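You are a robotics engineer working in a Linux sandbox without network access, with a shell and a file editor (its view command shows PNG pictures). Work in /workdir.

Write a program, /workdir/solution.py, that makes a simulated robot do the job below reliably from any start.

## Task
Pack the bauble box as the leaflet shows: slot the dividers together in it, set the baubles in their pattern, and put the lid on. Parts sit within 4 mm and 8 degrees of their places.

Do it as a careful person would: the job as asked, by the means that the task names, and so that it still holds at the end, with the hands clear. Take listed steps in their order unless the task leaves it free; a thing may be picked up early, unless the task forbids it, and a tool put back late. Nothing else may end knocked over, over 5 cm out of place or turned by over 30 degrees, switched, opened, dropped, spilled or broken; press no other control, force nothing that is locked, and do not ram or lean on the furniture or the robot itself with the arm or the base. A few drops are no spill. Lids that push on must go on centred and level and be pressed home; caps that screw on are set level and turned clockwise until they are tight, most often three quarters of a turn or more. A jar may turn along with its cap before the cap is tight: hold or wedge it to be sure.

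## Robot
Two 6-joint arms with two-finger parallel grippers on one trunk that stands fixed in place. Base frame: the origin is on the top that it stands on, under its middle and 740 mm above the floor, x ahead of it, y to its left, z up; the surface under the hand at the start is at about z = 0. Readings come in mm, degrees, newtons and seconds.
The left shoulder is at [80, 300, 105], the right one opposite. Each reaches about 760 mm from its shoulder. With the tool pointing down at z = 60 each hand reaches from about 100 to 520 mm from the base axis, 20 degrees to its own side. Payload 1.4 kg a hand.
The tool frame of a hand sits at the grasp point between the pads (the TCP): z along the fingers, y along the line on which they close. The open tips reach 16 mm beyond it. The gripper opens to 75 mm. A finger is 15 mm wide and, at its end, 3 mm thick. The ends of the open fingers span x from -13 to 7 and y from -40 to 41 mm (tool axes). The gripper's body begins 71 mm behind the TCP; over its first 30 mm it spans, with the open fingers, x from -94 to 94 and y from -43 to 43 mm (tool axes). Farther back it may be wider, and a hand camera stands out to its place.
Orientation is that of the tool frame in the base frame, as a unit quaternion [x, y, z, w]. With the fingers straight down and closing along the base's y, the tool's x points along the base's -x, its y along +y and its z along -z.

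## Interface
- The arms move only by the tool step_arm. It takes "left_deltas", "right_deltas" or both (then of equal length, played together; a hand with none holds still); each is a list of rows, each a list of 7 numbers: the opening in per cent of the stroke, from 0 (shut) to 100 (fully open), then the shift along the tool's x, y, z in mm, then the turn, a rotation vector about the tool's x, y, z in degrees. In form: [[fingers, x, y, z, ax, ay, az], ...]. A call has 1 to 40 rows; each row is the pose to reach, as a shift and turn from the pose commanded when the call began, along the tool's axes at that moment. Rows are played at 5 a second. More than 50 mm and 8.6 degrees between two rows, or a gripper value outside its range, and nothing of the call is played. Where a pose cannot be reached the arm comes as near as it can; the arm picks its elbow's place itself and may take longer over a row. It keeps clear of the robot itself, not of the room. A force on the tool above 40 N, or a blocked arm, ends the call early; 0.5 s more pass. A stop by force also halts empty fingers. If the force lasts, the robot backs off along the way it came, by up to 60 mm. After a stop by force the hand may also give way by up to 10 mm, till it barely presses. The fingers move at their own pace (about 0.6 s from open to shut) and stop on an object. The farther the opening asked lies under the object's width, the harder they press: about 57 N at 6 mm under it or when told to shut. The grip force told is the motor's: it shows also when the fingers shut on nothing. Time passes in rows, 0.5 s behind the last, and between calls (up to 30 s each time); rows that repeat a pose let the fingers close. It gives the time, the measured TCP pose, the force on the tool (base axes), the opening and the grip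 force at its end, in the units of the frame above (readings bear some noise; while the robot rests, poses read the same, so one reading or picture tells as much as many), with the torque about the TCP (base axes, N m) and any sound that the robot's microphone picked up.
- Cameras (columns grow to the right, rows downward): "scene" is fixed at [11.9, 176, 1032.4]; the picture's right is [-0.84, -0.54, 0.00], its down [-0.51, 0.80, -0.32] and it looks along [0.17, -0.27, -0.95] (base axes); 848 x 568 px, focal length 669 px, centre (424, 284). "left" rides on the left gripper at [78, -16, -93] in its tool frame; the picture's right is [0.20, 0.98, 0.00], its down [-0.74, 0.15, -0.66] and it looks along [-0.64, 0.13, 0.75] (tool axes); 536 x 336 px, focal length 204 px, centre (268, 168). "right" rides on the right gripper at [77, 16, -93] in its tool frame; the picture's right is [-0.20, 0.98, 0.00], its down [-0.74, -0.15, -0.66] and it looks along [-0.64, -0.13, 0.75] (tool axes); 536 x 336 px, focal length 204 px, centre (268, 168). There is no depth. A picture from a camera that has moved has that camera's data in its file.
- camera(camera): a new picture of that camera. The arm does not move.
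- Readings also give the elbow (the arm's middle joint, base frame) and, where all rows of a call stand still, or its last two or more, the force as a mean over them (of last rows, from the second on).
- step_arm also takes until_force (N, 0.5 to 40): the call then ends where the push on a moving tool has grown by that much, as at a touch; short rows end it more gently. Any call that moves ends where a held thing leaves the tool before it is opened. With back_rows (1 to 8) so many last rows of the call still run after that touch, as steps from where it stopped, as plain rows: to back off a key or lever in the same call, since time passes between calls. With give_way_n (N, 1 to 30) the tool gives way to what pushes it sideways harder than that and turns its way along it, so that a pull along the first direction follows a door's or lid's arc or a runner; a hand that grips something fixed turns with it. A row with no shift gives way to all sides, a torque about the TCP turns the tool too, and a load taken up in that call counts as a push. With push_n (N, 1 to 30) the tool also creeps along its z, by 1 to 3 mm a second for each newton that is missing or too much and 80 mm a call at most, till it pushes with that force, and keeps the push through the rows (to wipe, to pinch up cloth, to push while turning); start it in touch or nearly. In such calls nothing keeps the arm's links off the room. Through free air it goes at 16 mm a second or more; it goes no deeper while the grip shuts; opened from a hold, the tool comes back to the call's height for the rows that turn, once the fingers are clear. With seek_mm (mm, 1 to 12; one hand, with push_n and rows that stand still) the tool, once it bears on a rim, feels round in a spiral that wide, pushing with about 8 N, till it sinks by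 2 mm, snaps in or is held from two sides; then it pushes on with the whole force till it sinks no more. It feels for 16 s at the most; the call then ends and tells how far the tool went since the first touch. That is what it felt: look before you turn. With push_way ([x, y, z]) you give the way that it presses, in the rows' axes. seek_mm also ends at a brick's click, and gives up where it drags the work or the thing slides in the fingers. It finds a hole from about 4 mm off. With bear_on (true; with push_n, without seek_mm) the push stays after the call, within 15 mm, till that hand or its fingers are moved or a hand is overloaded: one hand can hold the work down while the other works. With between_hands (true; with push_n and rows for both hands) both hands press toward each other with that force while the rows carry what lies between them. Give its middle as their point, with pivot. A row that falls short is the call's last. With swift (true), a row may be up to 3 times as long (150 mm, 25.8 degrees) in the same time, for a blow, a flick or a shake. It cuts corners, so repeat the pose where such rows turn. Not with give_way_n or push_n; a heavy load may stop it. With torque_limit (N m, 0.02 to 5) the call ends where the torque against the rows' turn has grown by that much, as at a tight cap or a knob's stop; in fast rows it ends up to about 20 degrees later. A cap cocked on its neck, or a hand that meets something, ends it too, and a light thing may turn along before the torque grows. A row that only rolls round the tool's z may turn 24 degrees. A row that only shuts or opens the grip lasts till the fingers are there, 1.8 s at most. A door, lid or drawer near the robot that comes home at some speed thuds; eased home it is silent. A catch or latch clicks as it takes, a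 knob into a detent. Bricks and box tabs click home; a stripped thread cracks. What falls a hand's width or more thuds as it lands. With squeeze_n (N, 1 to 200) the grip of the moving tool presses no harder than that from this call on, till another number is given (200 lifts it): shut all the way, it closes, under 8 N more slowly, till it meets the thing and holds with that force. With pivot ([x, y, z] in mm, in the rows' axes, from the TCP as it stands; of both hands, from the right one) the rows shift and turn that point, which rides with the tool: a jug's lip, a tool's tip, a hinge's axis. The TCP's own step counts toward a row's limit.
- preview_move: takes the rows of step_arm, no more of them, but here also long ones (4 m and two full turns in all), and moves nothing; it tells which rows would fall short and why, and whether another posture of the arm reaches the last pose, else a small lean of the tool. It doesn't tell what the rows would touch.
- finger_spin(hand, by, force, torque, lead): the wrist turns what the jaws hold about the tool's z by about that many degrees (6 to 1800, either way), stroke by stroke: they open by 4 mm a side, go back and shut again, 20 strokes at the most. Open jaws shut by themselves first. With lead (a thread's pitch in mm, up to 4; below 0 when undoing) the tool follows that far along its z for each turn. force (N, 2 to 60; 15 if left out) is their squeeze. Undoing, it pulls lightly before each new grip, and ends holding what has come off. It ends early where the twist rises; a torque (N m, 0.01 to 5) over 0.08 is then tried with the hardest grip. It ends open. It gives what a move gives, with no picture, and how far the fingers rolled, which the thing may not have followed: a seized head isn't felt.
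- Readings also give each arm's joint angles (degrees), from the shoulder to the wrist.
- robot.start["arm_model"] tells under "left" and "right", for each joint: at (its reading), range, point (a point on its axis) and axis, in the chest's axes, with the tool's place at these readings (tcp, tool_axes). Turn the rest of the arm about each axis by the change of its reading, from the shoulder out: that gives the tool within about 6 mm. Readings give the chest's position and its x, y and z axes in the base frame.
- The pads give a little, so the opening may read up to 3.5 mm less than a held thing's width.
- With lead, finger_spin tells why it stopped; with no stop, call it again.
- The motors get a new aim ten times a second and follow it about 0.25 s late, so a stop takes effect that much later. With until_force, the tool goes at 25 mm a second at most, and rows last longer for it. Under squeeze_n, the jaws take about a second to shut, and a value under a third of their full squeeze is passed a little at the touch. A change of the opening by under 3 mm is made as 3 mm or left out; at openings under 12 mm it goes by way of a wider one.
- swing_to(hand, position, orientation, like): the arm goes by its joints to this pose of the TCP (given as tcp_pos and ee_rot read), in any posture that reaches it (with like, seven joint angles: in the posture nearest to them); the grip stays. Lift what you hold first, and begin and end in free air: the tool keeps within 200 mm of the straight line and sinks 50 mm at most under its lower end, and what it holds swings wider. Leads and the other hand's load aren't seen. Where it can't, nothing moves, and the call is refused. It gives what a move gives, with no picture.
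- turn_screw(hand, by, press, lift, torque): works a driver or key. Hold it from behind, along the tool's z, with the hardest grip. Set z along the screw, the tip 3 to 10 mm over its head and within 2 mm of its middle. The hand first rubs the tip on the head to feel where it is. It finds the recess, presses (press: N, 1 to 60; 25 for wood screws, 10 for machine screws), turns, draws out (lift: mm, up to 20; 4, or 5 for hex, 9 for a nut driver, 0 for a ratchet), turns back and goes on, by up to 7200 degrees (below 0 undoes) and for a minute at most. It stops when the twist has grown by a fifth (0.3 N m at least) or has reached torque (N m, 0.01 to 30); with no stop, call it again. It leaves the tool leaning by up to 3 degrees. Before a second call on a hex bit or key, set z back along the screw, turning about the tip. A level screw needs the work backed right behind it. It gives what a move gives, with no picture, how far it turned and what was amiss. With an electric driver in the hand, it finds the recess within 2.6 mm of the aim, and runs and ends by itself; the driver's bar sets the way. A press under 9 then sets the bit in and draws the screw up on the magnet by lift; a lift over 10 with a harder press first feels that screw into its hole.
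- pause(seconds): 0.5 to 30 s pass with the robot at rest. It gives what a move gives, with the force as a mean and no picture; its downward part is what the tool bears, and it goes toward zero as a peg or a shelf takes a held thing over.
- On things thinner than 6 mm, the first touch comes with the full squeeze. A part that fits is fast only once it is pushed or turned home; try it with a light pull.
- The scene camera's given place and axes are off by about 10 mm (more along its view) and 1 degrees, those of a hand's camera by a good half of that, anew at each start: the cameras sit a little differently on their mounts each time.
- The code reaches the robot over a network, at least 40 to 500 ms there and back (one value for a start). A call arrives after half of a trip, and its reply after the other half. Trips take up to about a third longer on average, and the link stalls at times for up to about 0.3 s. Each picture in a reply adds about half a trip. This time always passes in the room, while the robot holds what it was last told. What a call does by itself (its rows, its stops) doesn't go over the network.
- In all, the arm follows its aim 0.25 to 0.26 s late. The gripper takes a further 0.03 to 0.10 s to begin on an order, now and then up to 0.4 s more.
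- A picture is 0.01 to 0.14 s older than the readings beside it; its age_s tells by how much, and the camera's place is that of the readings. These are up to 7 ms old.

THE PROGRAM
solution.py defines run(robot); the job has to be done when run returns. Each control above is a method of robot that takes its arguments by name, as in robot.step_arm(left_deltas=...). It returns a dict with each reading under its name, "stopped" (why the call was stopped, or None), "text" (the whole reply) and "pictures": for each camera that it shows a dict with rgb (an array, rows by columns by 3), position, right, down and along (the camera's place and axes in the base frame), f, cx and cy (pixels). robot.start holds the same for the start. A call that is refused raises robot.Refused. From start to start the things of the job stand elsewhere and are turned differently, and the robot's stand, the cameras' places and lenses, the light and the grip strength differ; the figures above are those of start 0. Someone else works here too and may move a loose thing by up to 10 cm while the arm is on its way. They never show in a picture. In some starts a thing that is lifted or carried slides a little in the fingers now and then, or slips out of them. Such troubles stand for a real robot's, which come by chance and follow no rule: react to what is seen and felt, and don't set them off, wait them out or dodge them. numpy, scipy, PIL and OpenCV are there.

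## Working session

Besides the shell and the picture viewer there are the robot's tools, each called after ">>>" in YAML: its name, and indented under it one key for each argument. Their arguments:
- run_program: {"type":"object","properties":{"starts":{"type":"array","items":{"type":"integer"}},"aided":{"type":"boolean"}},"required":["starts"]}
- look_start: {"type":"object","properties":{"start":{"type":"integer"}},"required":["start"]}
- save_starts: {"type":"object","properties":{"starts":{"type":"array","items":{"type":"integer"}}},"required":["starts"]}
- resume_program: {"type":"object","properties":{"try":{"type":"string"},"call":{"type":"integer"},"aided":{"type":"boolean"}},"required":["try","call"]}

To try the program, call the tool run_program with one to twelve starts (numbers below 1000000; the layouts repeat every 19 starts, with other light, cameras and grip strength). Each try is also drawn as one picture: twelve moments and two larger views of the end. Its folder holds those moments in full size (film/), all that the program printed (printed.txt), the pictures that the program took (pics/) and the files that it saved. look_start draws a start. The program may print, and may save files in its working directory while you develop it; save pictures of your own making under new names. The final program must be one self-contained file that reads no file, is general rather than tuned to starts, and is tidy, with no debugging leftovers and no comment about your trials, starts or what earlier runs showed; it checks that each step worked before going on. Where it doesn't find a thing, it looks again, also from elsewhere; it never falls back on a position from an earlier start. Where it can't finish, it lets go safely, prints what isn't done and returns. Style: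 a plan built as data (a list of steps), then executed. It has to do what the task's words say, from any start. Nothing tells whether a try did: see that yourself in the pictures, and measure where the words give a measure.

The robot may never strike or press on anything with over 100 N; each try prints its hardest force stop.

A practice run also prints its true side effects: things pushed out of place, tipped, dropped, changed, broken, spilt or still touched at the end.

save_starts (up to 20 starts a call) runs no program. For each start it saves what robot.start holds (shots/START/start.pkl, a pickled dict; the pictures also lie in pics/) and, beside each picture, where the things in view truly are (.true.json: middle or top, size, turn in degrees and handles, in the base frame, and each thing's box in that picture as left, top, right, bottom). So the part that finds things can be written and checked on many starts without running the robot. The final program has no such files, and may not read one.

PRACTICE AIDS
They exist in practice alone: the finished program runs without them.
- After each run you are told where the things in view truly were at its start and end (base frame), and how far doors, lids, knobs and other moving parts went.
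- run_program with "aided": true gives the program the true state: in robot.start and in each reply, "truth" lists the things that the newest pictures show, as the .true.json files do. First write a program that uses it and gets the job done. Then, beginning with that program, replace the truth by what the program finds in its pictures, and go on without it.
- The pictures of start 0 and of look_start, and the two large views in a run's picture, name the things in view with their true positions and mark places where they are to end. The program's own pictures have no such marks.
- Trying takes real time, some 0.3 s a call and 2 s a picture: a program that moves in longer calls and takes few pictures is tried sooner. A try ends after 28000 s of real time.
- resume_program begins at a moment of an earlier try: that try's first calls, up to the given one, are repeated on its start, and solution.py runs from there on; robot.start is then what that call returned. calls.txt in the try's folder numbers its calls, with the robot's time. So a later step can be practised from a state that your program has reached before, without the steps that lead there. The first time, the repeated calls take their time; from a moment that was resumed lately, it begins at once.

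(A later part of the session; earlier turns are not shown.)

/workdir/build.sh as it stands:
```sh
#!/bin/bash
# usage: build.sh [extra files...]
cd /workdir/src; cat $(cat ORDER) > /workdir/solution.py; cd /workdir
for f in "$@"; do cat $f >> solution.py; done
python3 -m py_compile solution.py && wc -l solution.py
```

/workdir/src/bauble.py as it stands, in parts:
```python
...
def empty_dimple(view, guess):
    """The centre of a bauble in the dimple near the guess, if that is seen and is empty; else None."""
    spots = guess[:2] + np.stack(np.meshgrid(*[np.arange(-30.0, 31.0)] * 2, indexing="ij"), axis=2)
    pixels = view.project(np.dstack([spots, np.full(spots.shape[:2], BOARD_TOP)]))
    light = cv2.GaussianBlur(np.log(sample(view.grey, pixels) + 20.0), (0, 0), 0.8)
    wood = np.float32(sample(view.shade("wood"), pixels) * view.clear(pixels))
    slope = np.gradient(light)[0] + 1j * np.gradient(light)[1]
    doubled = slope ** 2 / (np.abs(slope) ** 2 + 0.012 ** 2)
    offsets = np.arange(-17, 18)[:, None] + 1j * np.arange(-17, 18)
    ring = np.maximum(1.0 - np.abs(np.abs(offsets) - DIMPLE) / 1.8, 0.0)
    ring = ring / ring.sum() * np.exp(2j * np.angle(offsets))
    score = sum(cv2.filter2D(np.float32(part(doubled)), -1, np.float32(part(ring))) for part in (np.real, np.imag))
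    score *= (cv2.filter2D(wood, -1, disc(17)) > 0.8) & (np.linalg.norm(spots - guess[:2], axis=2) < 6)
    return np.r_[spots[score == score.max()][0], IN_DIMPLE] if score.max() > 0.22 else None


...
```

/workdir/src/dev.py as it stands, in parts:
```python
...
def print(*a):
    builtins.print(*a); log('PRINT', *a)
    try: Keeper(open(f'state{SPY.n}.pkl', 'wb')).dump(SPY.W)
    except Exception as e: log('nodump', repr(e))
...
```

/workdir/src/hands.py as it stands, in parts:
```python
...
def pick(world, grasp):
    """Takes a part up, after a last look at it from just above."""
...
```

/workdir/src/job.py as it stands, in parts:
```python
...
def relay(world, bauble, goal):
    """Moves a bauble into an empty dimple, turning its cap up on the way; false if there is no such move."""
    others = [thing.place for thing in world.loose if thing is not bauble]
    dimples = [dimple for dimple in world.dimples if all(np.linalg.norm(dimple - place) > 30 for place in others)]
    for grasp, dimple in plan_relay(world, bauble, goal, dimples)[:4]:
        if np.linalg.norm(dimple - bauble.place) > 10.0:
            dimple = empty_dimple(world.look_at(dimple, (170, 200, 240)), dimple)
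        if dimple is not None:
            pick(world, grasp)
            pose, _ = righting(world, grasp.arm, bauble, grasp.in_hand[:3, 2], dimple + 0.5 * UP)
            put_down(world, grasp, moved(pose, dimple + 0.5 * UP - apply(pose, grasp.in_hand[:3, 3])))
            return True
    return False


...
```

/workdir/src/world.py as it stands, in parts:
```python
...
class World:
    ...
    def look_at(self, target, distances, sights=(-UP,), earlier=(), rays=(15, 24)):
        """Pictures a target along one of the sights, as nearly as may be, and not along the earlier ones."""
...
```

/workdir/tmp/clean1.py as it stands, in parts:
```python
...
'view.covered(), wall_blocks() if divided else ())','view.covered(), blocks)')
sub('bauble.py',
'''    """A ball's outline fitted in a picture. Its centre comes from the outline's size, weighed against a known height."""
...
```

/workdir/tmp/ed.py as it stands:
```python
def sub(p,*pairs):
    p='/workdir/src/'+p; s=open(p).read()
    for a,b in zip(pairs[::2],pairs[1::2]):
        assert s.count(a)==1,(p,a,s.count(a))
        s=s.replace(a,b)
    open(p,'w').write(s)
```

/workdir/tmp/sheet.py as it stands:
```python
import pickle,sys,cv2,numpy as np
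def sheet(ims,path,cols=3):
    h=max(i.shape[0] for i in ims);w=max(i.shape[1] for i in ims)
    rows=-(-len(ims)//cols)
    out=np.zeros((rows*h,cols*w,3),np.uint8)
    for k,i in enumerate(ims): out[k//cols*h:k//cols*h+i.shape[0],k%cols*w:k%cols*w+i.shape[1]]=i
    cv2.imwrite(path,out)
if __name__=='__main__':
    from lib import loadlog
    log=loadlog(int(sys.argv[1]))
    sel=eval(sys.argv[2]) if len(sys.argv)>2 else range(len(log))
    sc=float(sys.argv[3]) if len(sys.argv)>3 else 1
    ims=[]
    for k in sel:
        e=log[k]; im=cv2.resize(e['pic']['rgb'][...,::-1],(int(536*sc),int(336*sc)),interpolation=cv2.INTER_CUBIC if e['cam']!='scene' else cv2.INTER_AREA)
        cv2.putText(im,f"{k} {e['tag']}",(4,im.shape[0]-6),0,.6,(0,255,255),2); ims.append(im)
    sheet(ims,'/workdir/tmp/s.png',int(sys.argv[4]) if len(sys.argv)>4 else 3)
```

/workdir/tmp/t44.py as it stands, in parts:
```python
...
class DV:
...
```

```bash
cd /workdir; awk '$1>535 && $1<633' runs/035_start1022/dev.txt | cut -c1-170; cd tmp; python3 sheet.py 3522 "[84,85,86,87,88,89,90,91,92]" 1.0 3
```

```text
 538.5 #336 p84     held open 35.9 [ 1.5 -0.5  7.6] | est-true [2.4 1.8 1.5] tilt 24/25 
 546.1 #343 p84      down [0.6 1.4 2.3]
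 549.5 #345 p84   put_down None
 549.5 #345 p84   relay True
 554.0 #347 p85     refit True [245.2 -44.9  30. ] | est-true [ 0.9  0.5 -0.5] tilt 33/31 raw 33 ev 2.56 1.00 0.93 0.80
 554.0 #347 p85   inspect the red bauble True [245.2 -44.9  30. ] | est-true [ 0.9  0.5 -0.5] tilt 33/31
 561.2 #349 p86     refit True [243.7 -45.2  29.3] | est-true [-0.5  0.1 -1.1] tilt 31/31 raw 31 ev 4.29 1.00 0.88 0.94
 564.6 #351 p86      down [ 0.9 -0.1 -0.1]
 566.7 #354 p87     held open 35.9 [-0.1 -0.4  8.6] | est-true [-0.4  0.1 -0.8] tilt 31/31 
 569.0 #355 p87   pick None right the red bauble cost 7 rel 22 open 35.9 [56.9 27.2 81.1 82.5 89.5 -3.1]
 571.3 #357 p88     held open 35.9 [-0.1 -0.4  8.7] | est-true [-0.2 -0.3  0.1] tilt 1/1 
 574.7 #359 p88      down [-0.6 -0.3  0.5]
 577.3 #361 p88   put_down None
 577.3 #361 p88   relay True
 580.2 #363 p89     refit True [243.  -47.6  29.5] | est-true [-1.4  0.3 -1.7] tilt 22/21 raw 22 ev 2.51 1.00 0.92 0.80
 580.2 #363 p89   inspect the red bauble True [243.  -47.6  29.5] | est-true [-1.4  0.3 -1.7] tilt 22/21
 587.1 #365 p90     refit True [244.1 -47.6  29.3] | est-true [-0.2  0.4 -1.9] tilt 20/21 raw 20 ev 4.62 1.00 1.00 0.86
 592.2 #369 p90      down [ 0.2 -0.1 -0.6]
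 594.6 #373 p91     held open 36.7 [-0.9 -0.6  7.3] | est-true [ 0.9  0.5 -0.4] tilt 20/21 
 596.8 #374 p91   pick None right the red bauble cost 5 rel 10 open 36.7 [ 56.5   7.1 103.4  60.8  86.6 -13. ]
 598.7 #376 p92     held open 36.7 [-1.  -0.4  7.2] | est-true [-0.7  0.2 -0.8] tilt 1/2 
 602.1 #378 p92      down [-0.7 -0.6 -0.2]
 605.2 #380 p92   put_down None
 605.2 #380 p92   relay True
 606.7 #382 p93     refit True [242.6 -47.1  29.4] | est-true [-1.1 -0.3 -0.9] tilt 26/25 raw 26 ev 3.07 1.00 1.00 0.86
 606.7 #382 p93   inspect the red bauble True [242.6 -47.1  29.4] | est-true [-1.1 -0.3 -0.9] tilt 26/25
 612.2 #384 p94     refit True [243.5 -46.7  29.3] | est-true [-0.2  0.3 -0.9] tilt 25/25 raw 25 ev 5.16 1.00 1.00 0.86
 615.9 #386 p94      down [ 0.3  0.1 -1.2]
 618.3 #390 p95     held open 36.7 [-1.  -0.7  6.3] | est-true [0.8 0.1 0.2] tilt 25/25 
 620.5 #391 p95   pick None right the red bauble cost 4 rel 10 open 36.7 [ 56.1   2.8 108.3  54.9  88.   -3.4]
 622.4 #393 p96     held open 36.7 [-1.  -0.4  6.3] | est-true [-0.3  0.  -0.2] tilt 0/1 
 627.4 #397 p96      down [-0.1 -0.4  0.3]
 630.6 #399 p96   put_down None
 630.6 #399 p96   relay True
 632.1 #401 p97     refit True [243.  -47.2  29.4] | est-true [-0.6  0.7 -0.8] tilt 25/24 raw 25 ev 3.23 1.00 1.00 0.86
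 632.1 #401 p97   inspect the red bauble True [243.  -47.2  29.4] | est-true [-0.6  0.7 -0.8] tilt 25/24
 632.1 #401 p97 STEP red bauble in the third corner EXC
 632.1 #401 p97 PRINT red bauble in the third corner: no hand can take the red bauble to its place
```

View /workdir/tmp/s.png

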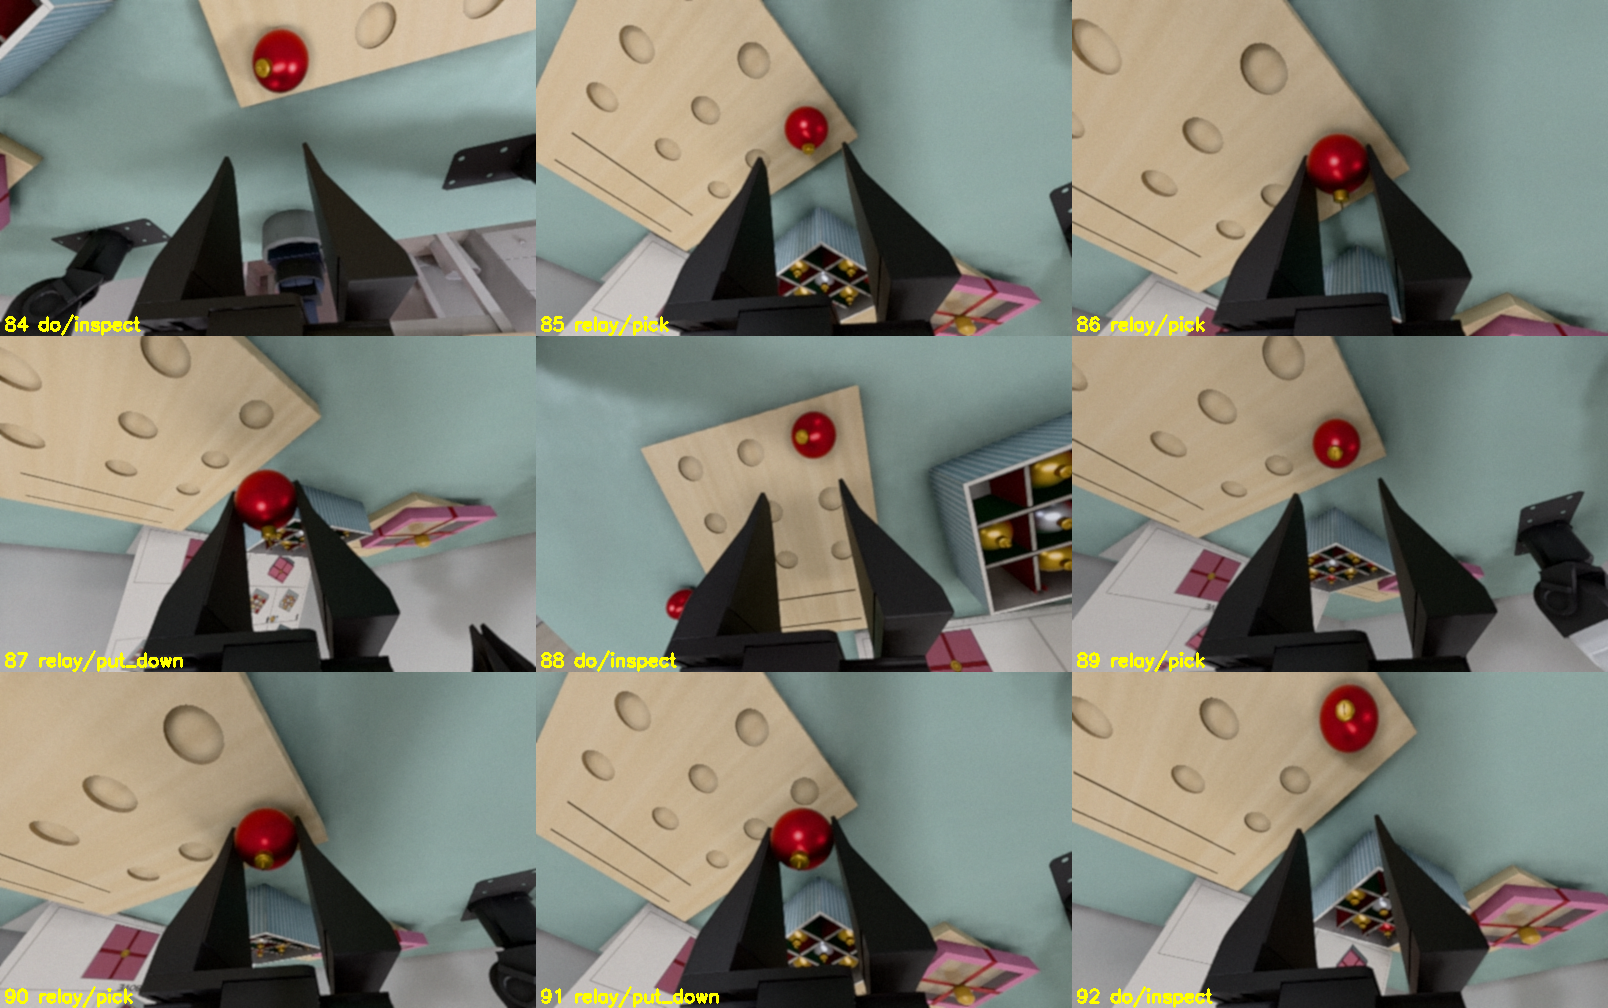

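```bash
cd /workdir/tmp && python3 - <<'EOF'
from ed import sub
sub('job.py','''        if np.linalg.norm(dimple - bauble.place) > 10.0:
            dimple = empty_dimple(world.look_at(dimple, (170, 200, 240)), dimple)
        if dimple is not None:
            pick(world, grasp)
''','''        own = np.linalg.norm(dimple - bauble.place) < 10.0
        if own or (dimple := empty_dimple(world.look_at(dimple, (170, 200, 240)), dimple)) is not None:
            pick(world, grasp)
            dimple = np.r_[grasp.origin[:2, 3], IN_DIMPLE] if own else dimple
''')
EOF
python3 --version; cd /workdir; grep -h "dimple" runs/0{27,29,35}_start*/dev.txt | python3 -c "
import sys,re,numpy as np
D=[];n=0
for l in sys.stdin:
    m=re.findall(r'\[(.*?)\]',l)
    if len(m)<2: n+=1; continue
    a,b=(np.array(x.split(),float) for x in m[:2]); D.append(np.linalg.norm(a-b))
print(len(D),n,np.percentile(D,[25,50,75,90,100]))"; grep -h PRINT runs/0{29,35}_start*/dev.txt | sed 's/.*PRINT //; s/.*: //' | sort | uniq -c | sort -rn
```

```text
Python 3.13.15
74 4 [1.41421356 2.11803399 3.         5.26961536 5.83095189]
     22 The box is packed.
      7 no hand can reach the red bauble
      3 the right camera didn't find the box
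      3 the box doesn't keep still under the hand
      3 no hand can take the red bauble to its place
      2 the red bauble doesn't lie as it did
      2 the fingers don't get down to the silver bauble
      1 the red bauble in the third corner doesn't sit right
      1 the red bauble in the second corner doesn't sit right
      1 the gold bauble doesn't lie as it did
      1 the gold bauble at the fourth side doesn't sit right
      1 red divider in the first guides; red divider in the second guides; green divider in the first notches; green divider in the second notches; silver bauble in the middle; gold bauble at the first side; gold bauble at the second side; gold bauble at the third side; gold bauble at the fourth side; red bauble in the first corner; red bauble in the second corner; red bauble in the third corner; red bauble in the fourth corner; pink lid on the box
      1 red bauble in the third corner; red bauble in the fourth corner; pink lid on the box
      1 out of reach
      1 no silver bauble is to be found
```

```bash
cd /workdir; grep -B12 -A14 "PRINT.*don't get down" runs/035_start1018/dev.txt | cut -c1-200; grep -B5 -A8 "PRINT.*doesn't lie as" runs/035_start1037/dev.txt | cut -c1-200
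```

```text
 282.1 #130 p34   sits True [269.   56.7   4.6] SLOT| est-true [ 0.1 -0.3  0. ] tilt 0/0 dyaw 0.0
 282.1 #130 p34 STEP green divider in the second notches None
 285.8 #132 p35     refit True [ 140.9 -327.3   18.2] | est-true [-1.1 -0.3  0.2] tilt 0/0 raw 0 ev 2.84 1.00 0.77 0.87
 285.8 #132 p35   inspect the silver bauble True [ 140.9 -327.3   18.2] | est-true [-1.1 -0.3  0.2] tilt 0/0
 291.6 #134 p36     dimple [ 231.  -220.2   30. ] [ 230.  -221.2   30. ]
 299.5 #137 p37     refit True [ 142.7 -326.3   18.2] | est-true [0.7 0.7 0.2] tilt 0/0 raw 0 ev 4.63 1.00 0.80 0.87
 303.8 #139 p37    ! None right hand out of reach, approached as far as the arm can: row 1 (row 1: the arm would meet the robot's body; short by 3.0 mm and 1.0 degrees)
 303.8 #139 p37       line come_down z 26 miss [ 1.4 -6.3 13. ] [ 0.2 -1.9  0. ] F [-0.7, 0.0, 1.4]
 303.8 #139 p37      down [ 1.4 -6.3 13. ]
 303.8 #139 p37   pick EXC right the silver bauble cost 8 rel 30 open 49.7 [-52.7  -3.5 139.8  70.9  82.9  15.8]
 303.8 #139 p37   relay EXC
 303.8 #139 p37 STEP silver bauble in the middle EXC
 303.8 #139 p37 PRINT silver bauble in the middle: the fingers don't get down to the silver bauble
 310.5 #142 p37   recover None
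 312.9 #144 p38     refit True [ 141.3 -326.7   18.1] | est-true [-0.7  0.3  0.1] tilt 0/0 raw 0 ev 2.31 1.00 0.87 0.89
 312.9 #144 p38   inspect the silver bauble True [ 141.3 -326.7   18.1] | est-true [-0.7  0.3  0.1] tilt 0/0
 318.0 #146 p39     dimple [ 230.7 -284.2   30. ] [ 229.7 -283.2   30. ]
 321.2 #148 p40     refit True [ 142.1 -326.6   18.2] | est-true [0.1 0.4 0.2] tilt 0/0 raw 1 ev 4.64 1.00 0.93 0.79
 327.8 #151 p40      down [-0.2  0.2  0.6]
 330.6 #154 p41     held open 36.5 [-2.3  0.   7.1] | est-true [ 1.8 -1.5  0.6] tilt 0/0 
 334.1 #155 p41   pick None right the silver bauble cost 10 rel 40 open 36.4 [-41.1   0.  120.1  83.   87.2   8.4]
 336.9 #157 p42     held open 36.5 [-1.3 -0.1  7.8] | est-true [-0.1 -0.7  0.5] tilt 1/1 
 341.5 #159 p42      down [-0.6  0.2  0.2]
 344.6 #161 p42   put_down None
 344.6 #161 p42   relay True
 347.4 #163 p43     refit True [ 228.6 -281.9   30.1] | est-true [-0.4  1.1  0.1] tilt 0/0 raw 1 ev 2.25 1.00 1.00 0.84
 347.4 #163 p43   inspect the silver bauble True [ 228.6 -281.9   30.1] | est-true [-0.4  1.1  0.1] tilt 0/0
 449.5 #283 p67     dimple [ 354.6 -157.5   30. ] [ 353.6 -156.5   30. ]
 457.2 #286 p68     refit True [449.4 -64.2  18.1] | est-true [ 0.3 -0.5 -0.3] tilt 118/119 raw 118 ev 1.83 1.00 0.88 1.00
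 457.2 #286 p68   pick EXC left the red bauble cost 25 rel 43 open 49.5 [ 35.3  30.4  84.4  25.3  57.3 -31.9]
 457.2 #286 p68   relay EXC
 457.2 #286 p68 STEP red bauble in the first corner EXC
 457.2 #286 p68 PRINT red bauble in the first corner: the red bauble doesn't lie as it did
 462.0 #287 p68   recover None
 466.7 #289 p69     refit True [449.1 -64.8  17.7] | est-true [-0.  -1.1 -0.6] tilt 117/119 raw 117 ev 3.37 1.00 0.88 1.00
 466.7 #289 p69   inspect the red bauble True [449.1 -64.8  17.7] | est-true [-0.  -1.1 -0.6] tilt 117/119
 476.6 #292 p70     dimple [ 354.6 -157.5   30. ] [ 353.6 -156.5   30. ]
 484.3 #295 p71     refit True [448.7 -64.4  17.9] | est-true [-0.4 -0.7 -0.5] tilt 117/119 raw 117 ev 3.39 0.85 0.98 1.00
 490.0 #299 p71      down [ 0.5 -0.3  1.2]
 492.2 #302 p72     held open 35.9 [0.9 0.3 9.3] | est-true [0.3 0.4 0.6] tilt 117/119 
 494.8 #303 p72   pick None left the red bauble cost 53 rel 68 open 35.9 [ 33.9  36.7  74.3  37.1  50.2 -43.6]
```

```bash
cd /workdir/tmp && python3 - <<'EOF'
from ed import sub
sub('bauble.py','axis=2) < 6)','axis=2) < 9)')
EOF
cd /workdir; awk 'length>120{print FILENAME": "FNR}' $(sed 's/\([a-z]*\.py\)/src\/\1/g' src/ORDER); cd tmp; grep -n "pause\|def \|class " t44.py | head -40; time python3 t44.py "[0,4,11,15]" 2>&1 | tail -20
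```

```text
6:class DV:
7:    def hide(s,p): pass
8:def look(arm):
14:def bref(t,W,v):
18:def sits(t,W,p): W.look_at_box(p[:3,3],t.DISTANCES); return True
23:def pk(W,g):
26:def setup(i,rng,shake=0):
Traceback (most recent call last):
  File "/workdir/tmp/t44.py", line 54, in <module>
    work(W); leave(W)
    ~~~~^^^
  File "job.py", line 186, in work
  File "job.py", line 139, in do
  File "job.py", line 97, in deliver
  File "hands.py", line 203, in let_go
AttributeError: 'Mock' object has no attribute 'pause'
real	0m1.280s
user	0m1.304s
sys	0m0.090s
```

```bash
cd /workdir/tmp && head -5 t44.py; grep -ln "class Mock" *.py; python3 - <<'EOF'
s=open('t44.py').read()
s=s.replace("class DV:","Mock.pause=lambda s,seconds:None\nclass DV:",1)
open('t44.py','w').write(s)
EOF
time python3 t44.py "range(19)" 2>&1 | tail -50 | cut -c1-160
```

```text
"""whole job on the kinematic mock, perception replaced by truth"""
from mock import *
import time, builtins
import lib
G=lib.__dict__
mock.py
0 [ 242. -104.] rL6 rL5 gR5 gR5 sR4 gR0 ~gR4 gR0 gR1 gR0 rR0 rR0 rR0 rR0 pL4 t 464 pics 88 cpu 5
1 [302. 149.] rL3 rL3 gL12 gR12 sL3 gL0 gL0 gR8 gR9 rR1 rL3 rL1 rR2 pL1 t 472 pics 83 cpu 5
2 [325. 198.] rL3 rL6 gL9 gL12 sL0 gL0 gL0 gL0 gL4 ~rR58 ~rL6 rL0 rL1 rL1 rL2 pL1 t 497 pics 94 cpu 10
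3 [392.  55.] ? ? rL3 rL3 gR8 
     <green divider in the second notches: no hand can take the green divider to its place> 
     <green divider in the second notches: no hand can take the green divider to its place> 
     <green divider in the second notches: no hand can take the green divider to its place> 
     <green divider in the second notches: no hand can take the green divider to its place> 
     <green divider in the second notches: no hand can take the green divider to its place> 
     <green divider in the second notches: no hand can take the green divider to its place> 
     <green divider in the second notches: no hand can take the green divider to its place> 
     <green divider in the second notches: no hand can take the green divider to its place> FAILED t 170 pics 26 cpu 2
4 [340. 195.] rL3 rL5 gL11 gL14 sL0 gL0 gL0 gL1 gL5 ~rL71 ~rR4 rL0 rL1 rL2 rL3 pL1 t 498 pics 94 cpu 9
5 [352.  47.] rL3 rL4 gR6 gR10 ~sR156 ~sR28 sR1 gR2 gR1 gR1 gR2 rR2 rR1 rR1 rR4 pL2 t 516 pics 93 cpu 8
6 [308. 183.] rL3 rL6 gL8 gL10 sL0 gL0 gL0 gL0 ~gL64 ~gL5 gL0 rL0 rL0 rL1 rL1 pL1 t 479 pics 93 cpu 8
7 [317. 126.] rL2 rL3 gR8 gR11 sR5 gL1 gL0 gR3 gR1 rL4 ~rR4 rL0 rR1 ~rR39 ~rR5 rL0 pL1 t 557 pics 99 cpu 13
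8 [350. 145.] rL3 rL3 gL12 gR14 sL2 gL1 gL0 gL0 gR4 rL1 rL4 rL2 rR2 pL1 t 478 pics 83 cpu 6
9 [277. 138.] rL3 rL4 gR7 gR11 sR5 gL1 gL0 gL1 ~gR45 ~gL5 gL0 rL1 rR1 rL4 rL6 pL1 t 521 pics 93 cpu 10
10 [291. 159.] ? rL2 rL2 gR9 
     <green divider in the second notches: no hand can take the green divider to its place> 
     <green divider in the second notches: no hand can take the green divider to its place> 
     <green divider in the second notches: no hand can take the green divider to its place> 
     <green divider in the second notches: no hand can take the green divider to its place> 
     <green divider in the second notches: no hand can take the green divider to its place> 
     <green divider in the second notches: no hand can take the green divider to its place> 
     <green divider in the second notches: no hand can take the green divider to its place> 
     <green divider in the second notches: no hand can take the green divider to its place> FAILED t 168 pics 26 cpu 2
11 [261.  35.] rL3 rL3 gR5 gR6 ~sR4 sR0 gR1 gR0 gR1 gR0 ~rR64 ~rR5 rR1 rR0 rR0 ~rR57 ~rR6 rR1 pL1 t 597 pics 110 cpu 18
12 [272. 119.] rL2 rL3 gR7 gR7 ~sR104 ~sR10 sL0 gL1 gL0 gL1 ~gR90 ~gR9 gL0 rL1 rL2 rR1 rR0 pL1 t 589 pics 104 cpu 13
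13 [341. 234.] rL3 rL5 gL10 gL13 sL0 gL0 gL0 gL0 gL4 rL1 rL1 rL2 rL3 pL2 t 441 pics 83 cpu 5
14 [326. 212.] rL3 rL5 gL10 gL14 sL1 gL0 gL0 gL5 gL1 rL1 rL1 rL2 rL2 pL2 t 442 pics 83 cpu 5
15 [369. 133.] rL3 rL3 gL15 gR13 sL3 gL1 gL0 gL0 gR9 rL2 rL2 ~rR47 ~rL6 rL0 ~rR57 ~rR7 rL1 pL1 t 590 pics 103 cpu 15
16 [270. 130.] ? rL3 rL3 gR7 
     <green divider in the second notches: no hand can take the green divider to its place> 
     <green divider in the second notches: no hand can take the green divider to its place> 
     <green divider in the second notches: no hand can take the green divider to its place> 
     <green divider in the second notches: no hand can take the green divider to its place> 
     <green divider in the second notches: no hand can take the green divider to its place> 
     <green divider in the second notches: no hand can take the green divider to its place> 
     <green divider in the second notches: no hand can take the green divider to its place> 
     <green divider in the second notches: no hand can take the green divider to its place> FAILED t 161 pics 26 cpu 2
17 [271. 139.] rL2 rL4 gR7 gR8 sL2 ~gL120 ~gR7 gL0 gL1 gL0 ~gR1 gL0 ~rL81 ~rR6 rL0 rL1 rR1 ~rR77 ~rR8 rL0 pL1 t 681 pics 120 cpu 15
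18 [321. 178.] rL3 rL3 gL8 gL11 sL1 ~gR7 gL1 gL0 gL3 gL1 rL1 rL1 rL2 ~rR69 ~rR4 rL1 pL1 t 541 pics 100 cpu 10
real	2m42.819s
user	3m59.285s
sys	0m2.702s
```

```bash
cd /workdir && ./build.sh src/dev.py
```

```text
2563 solution.py
```

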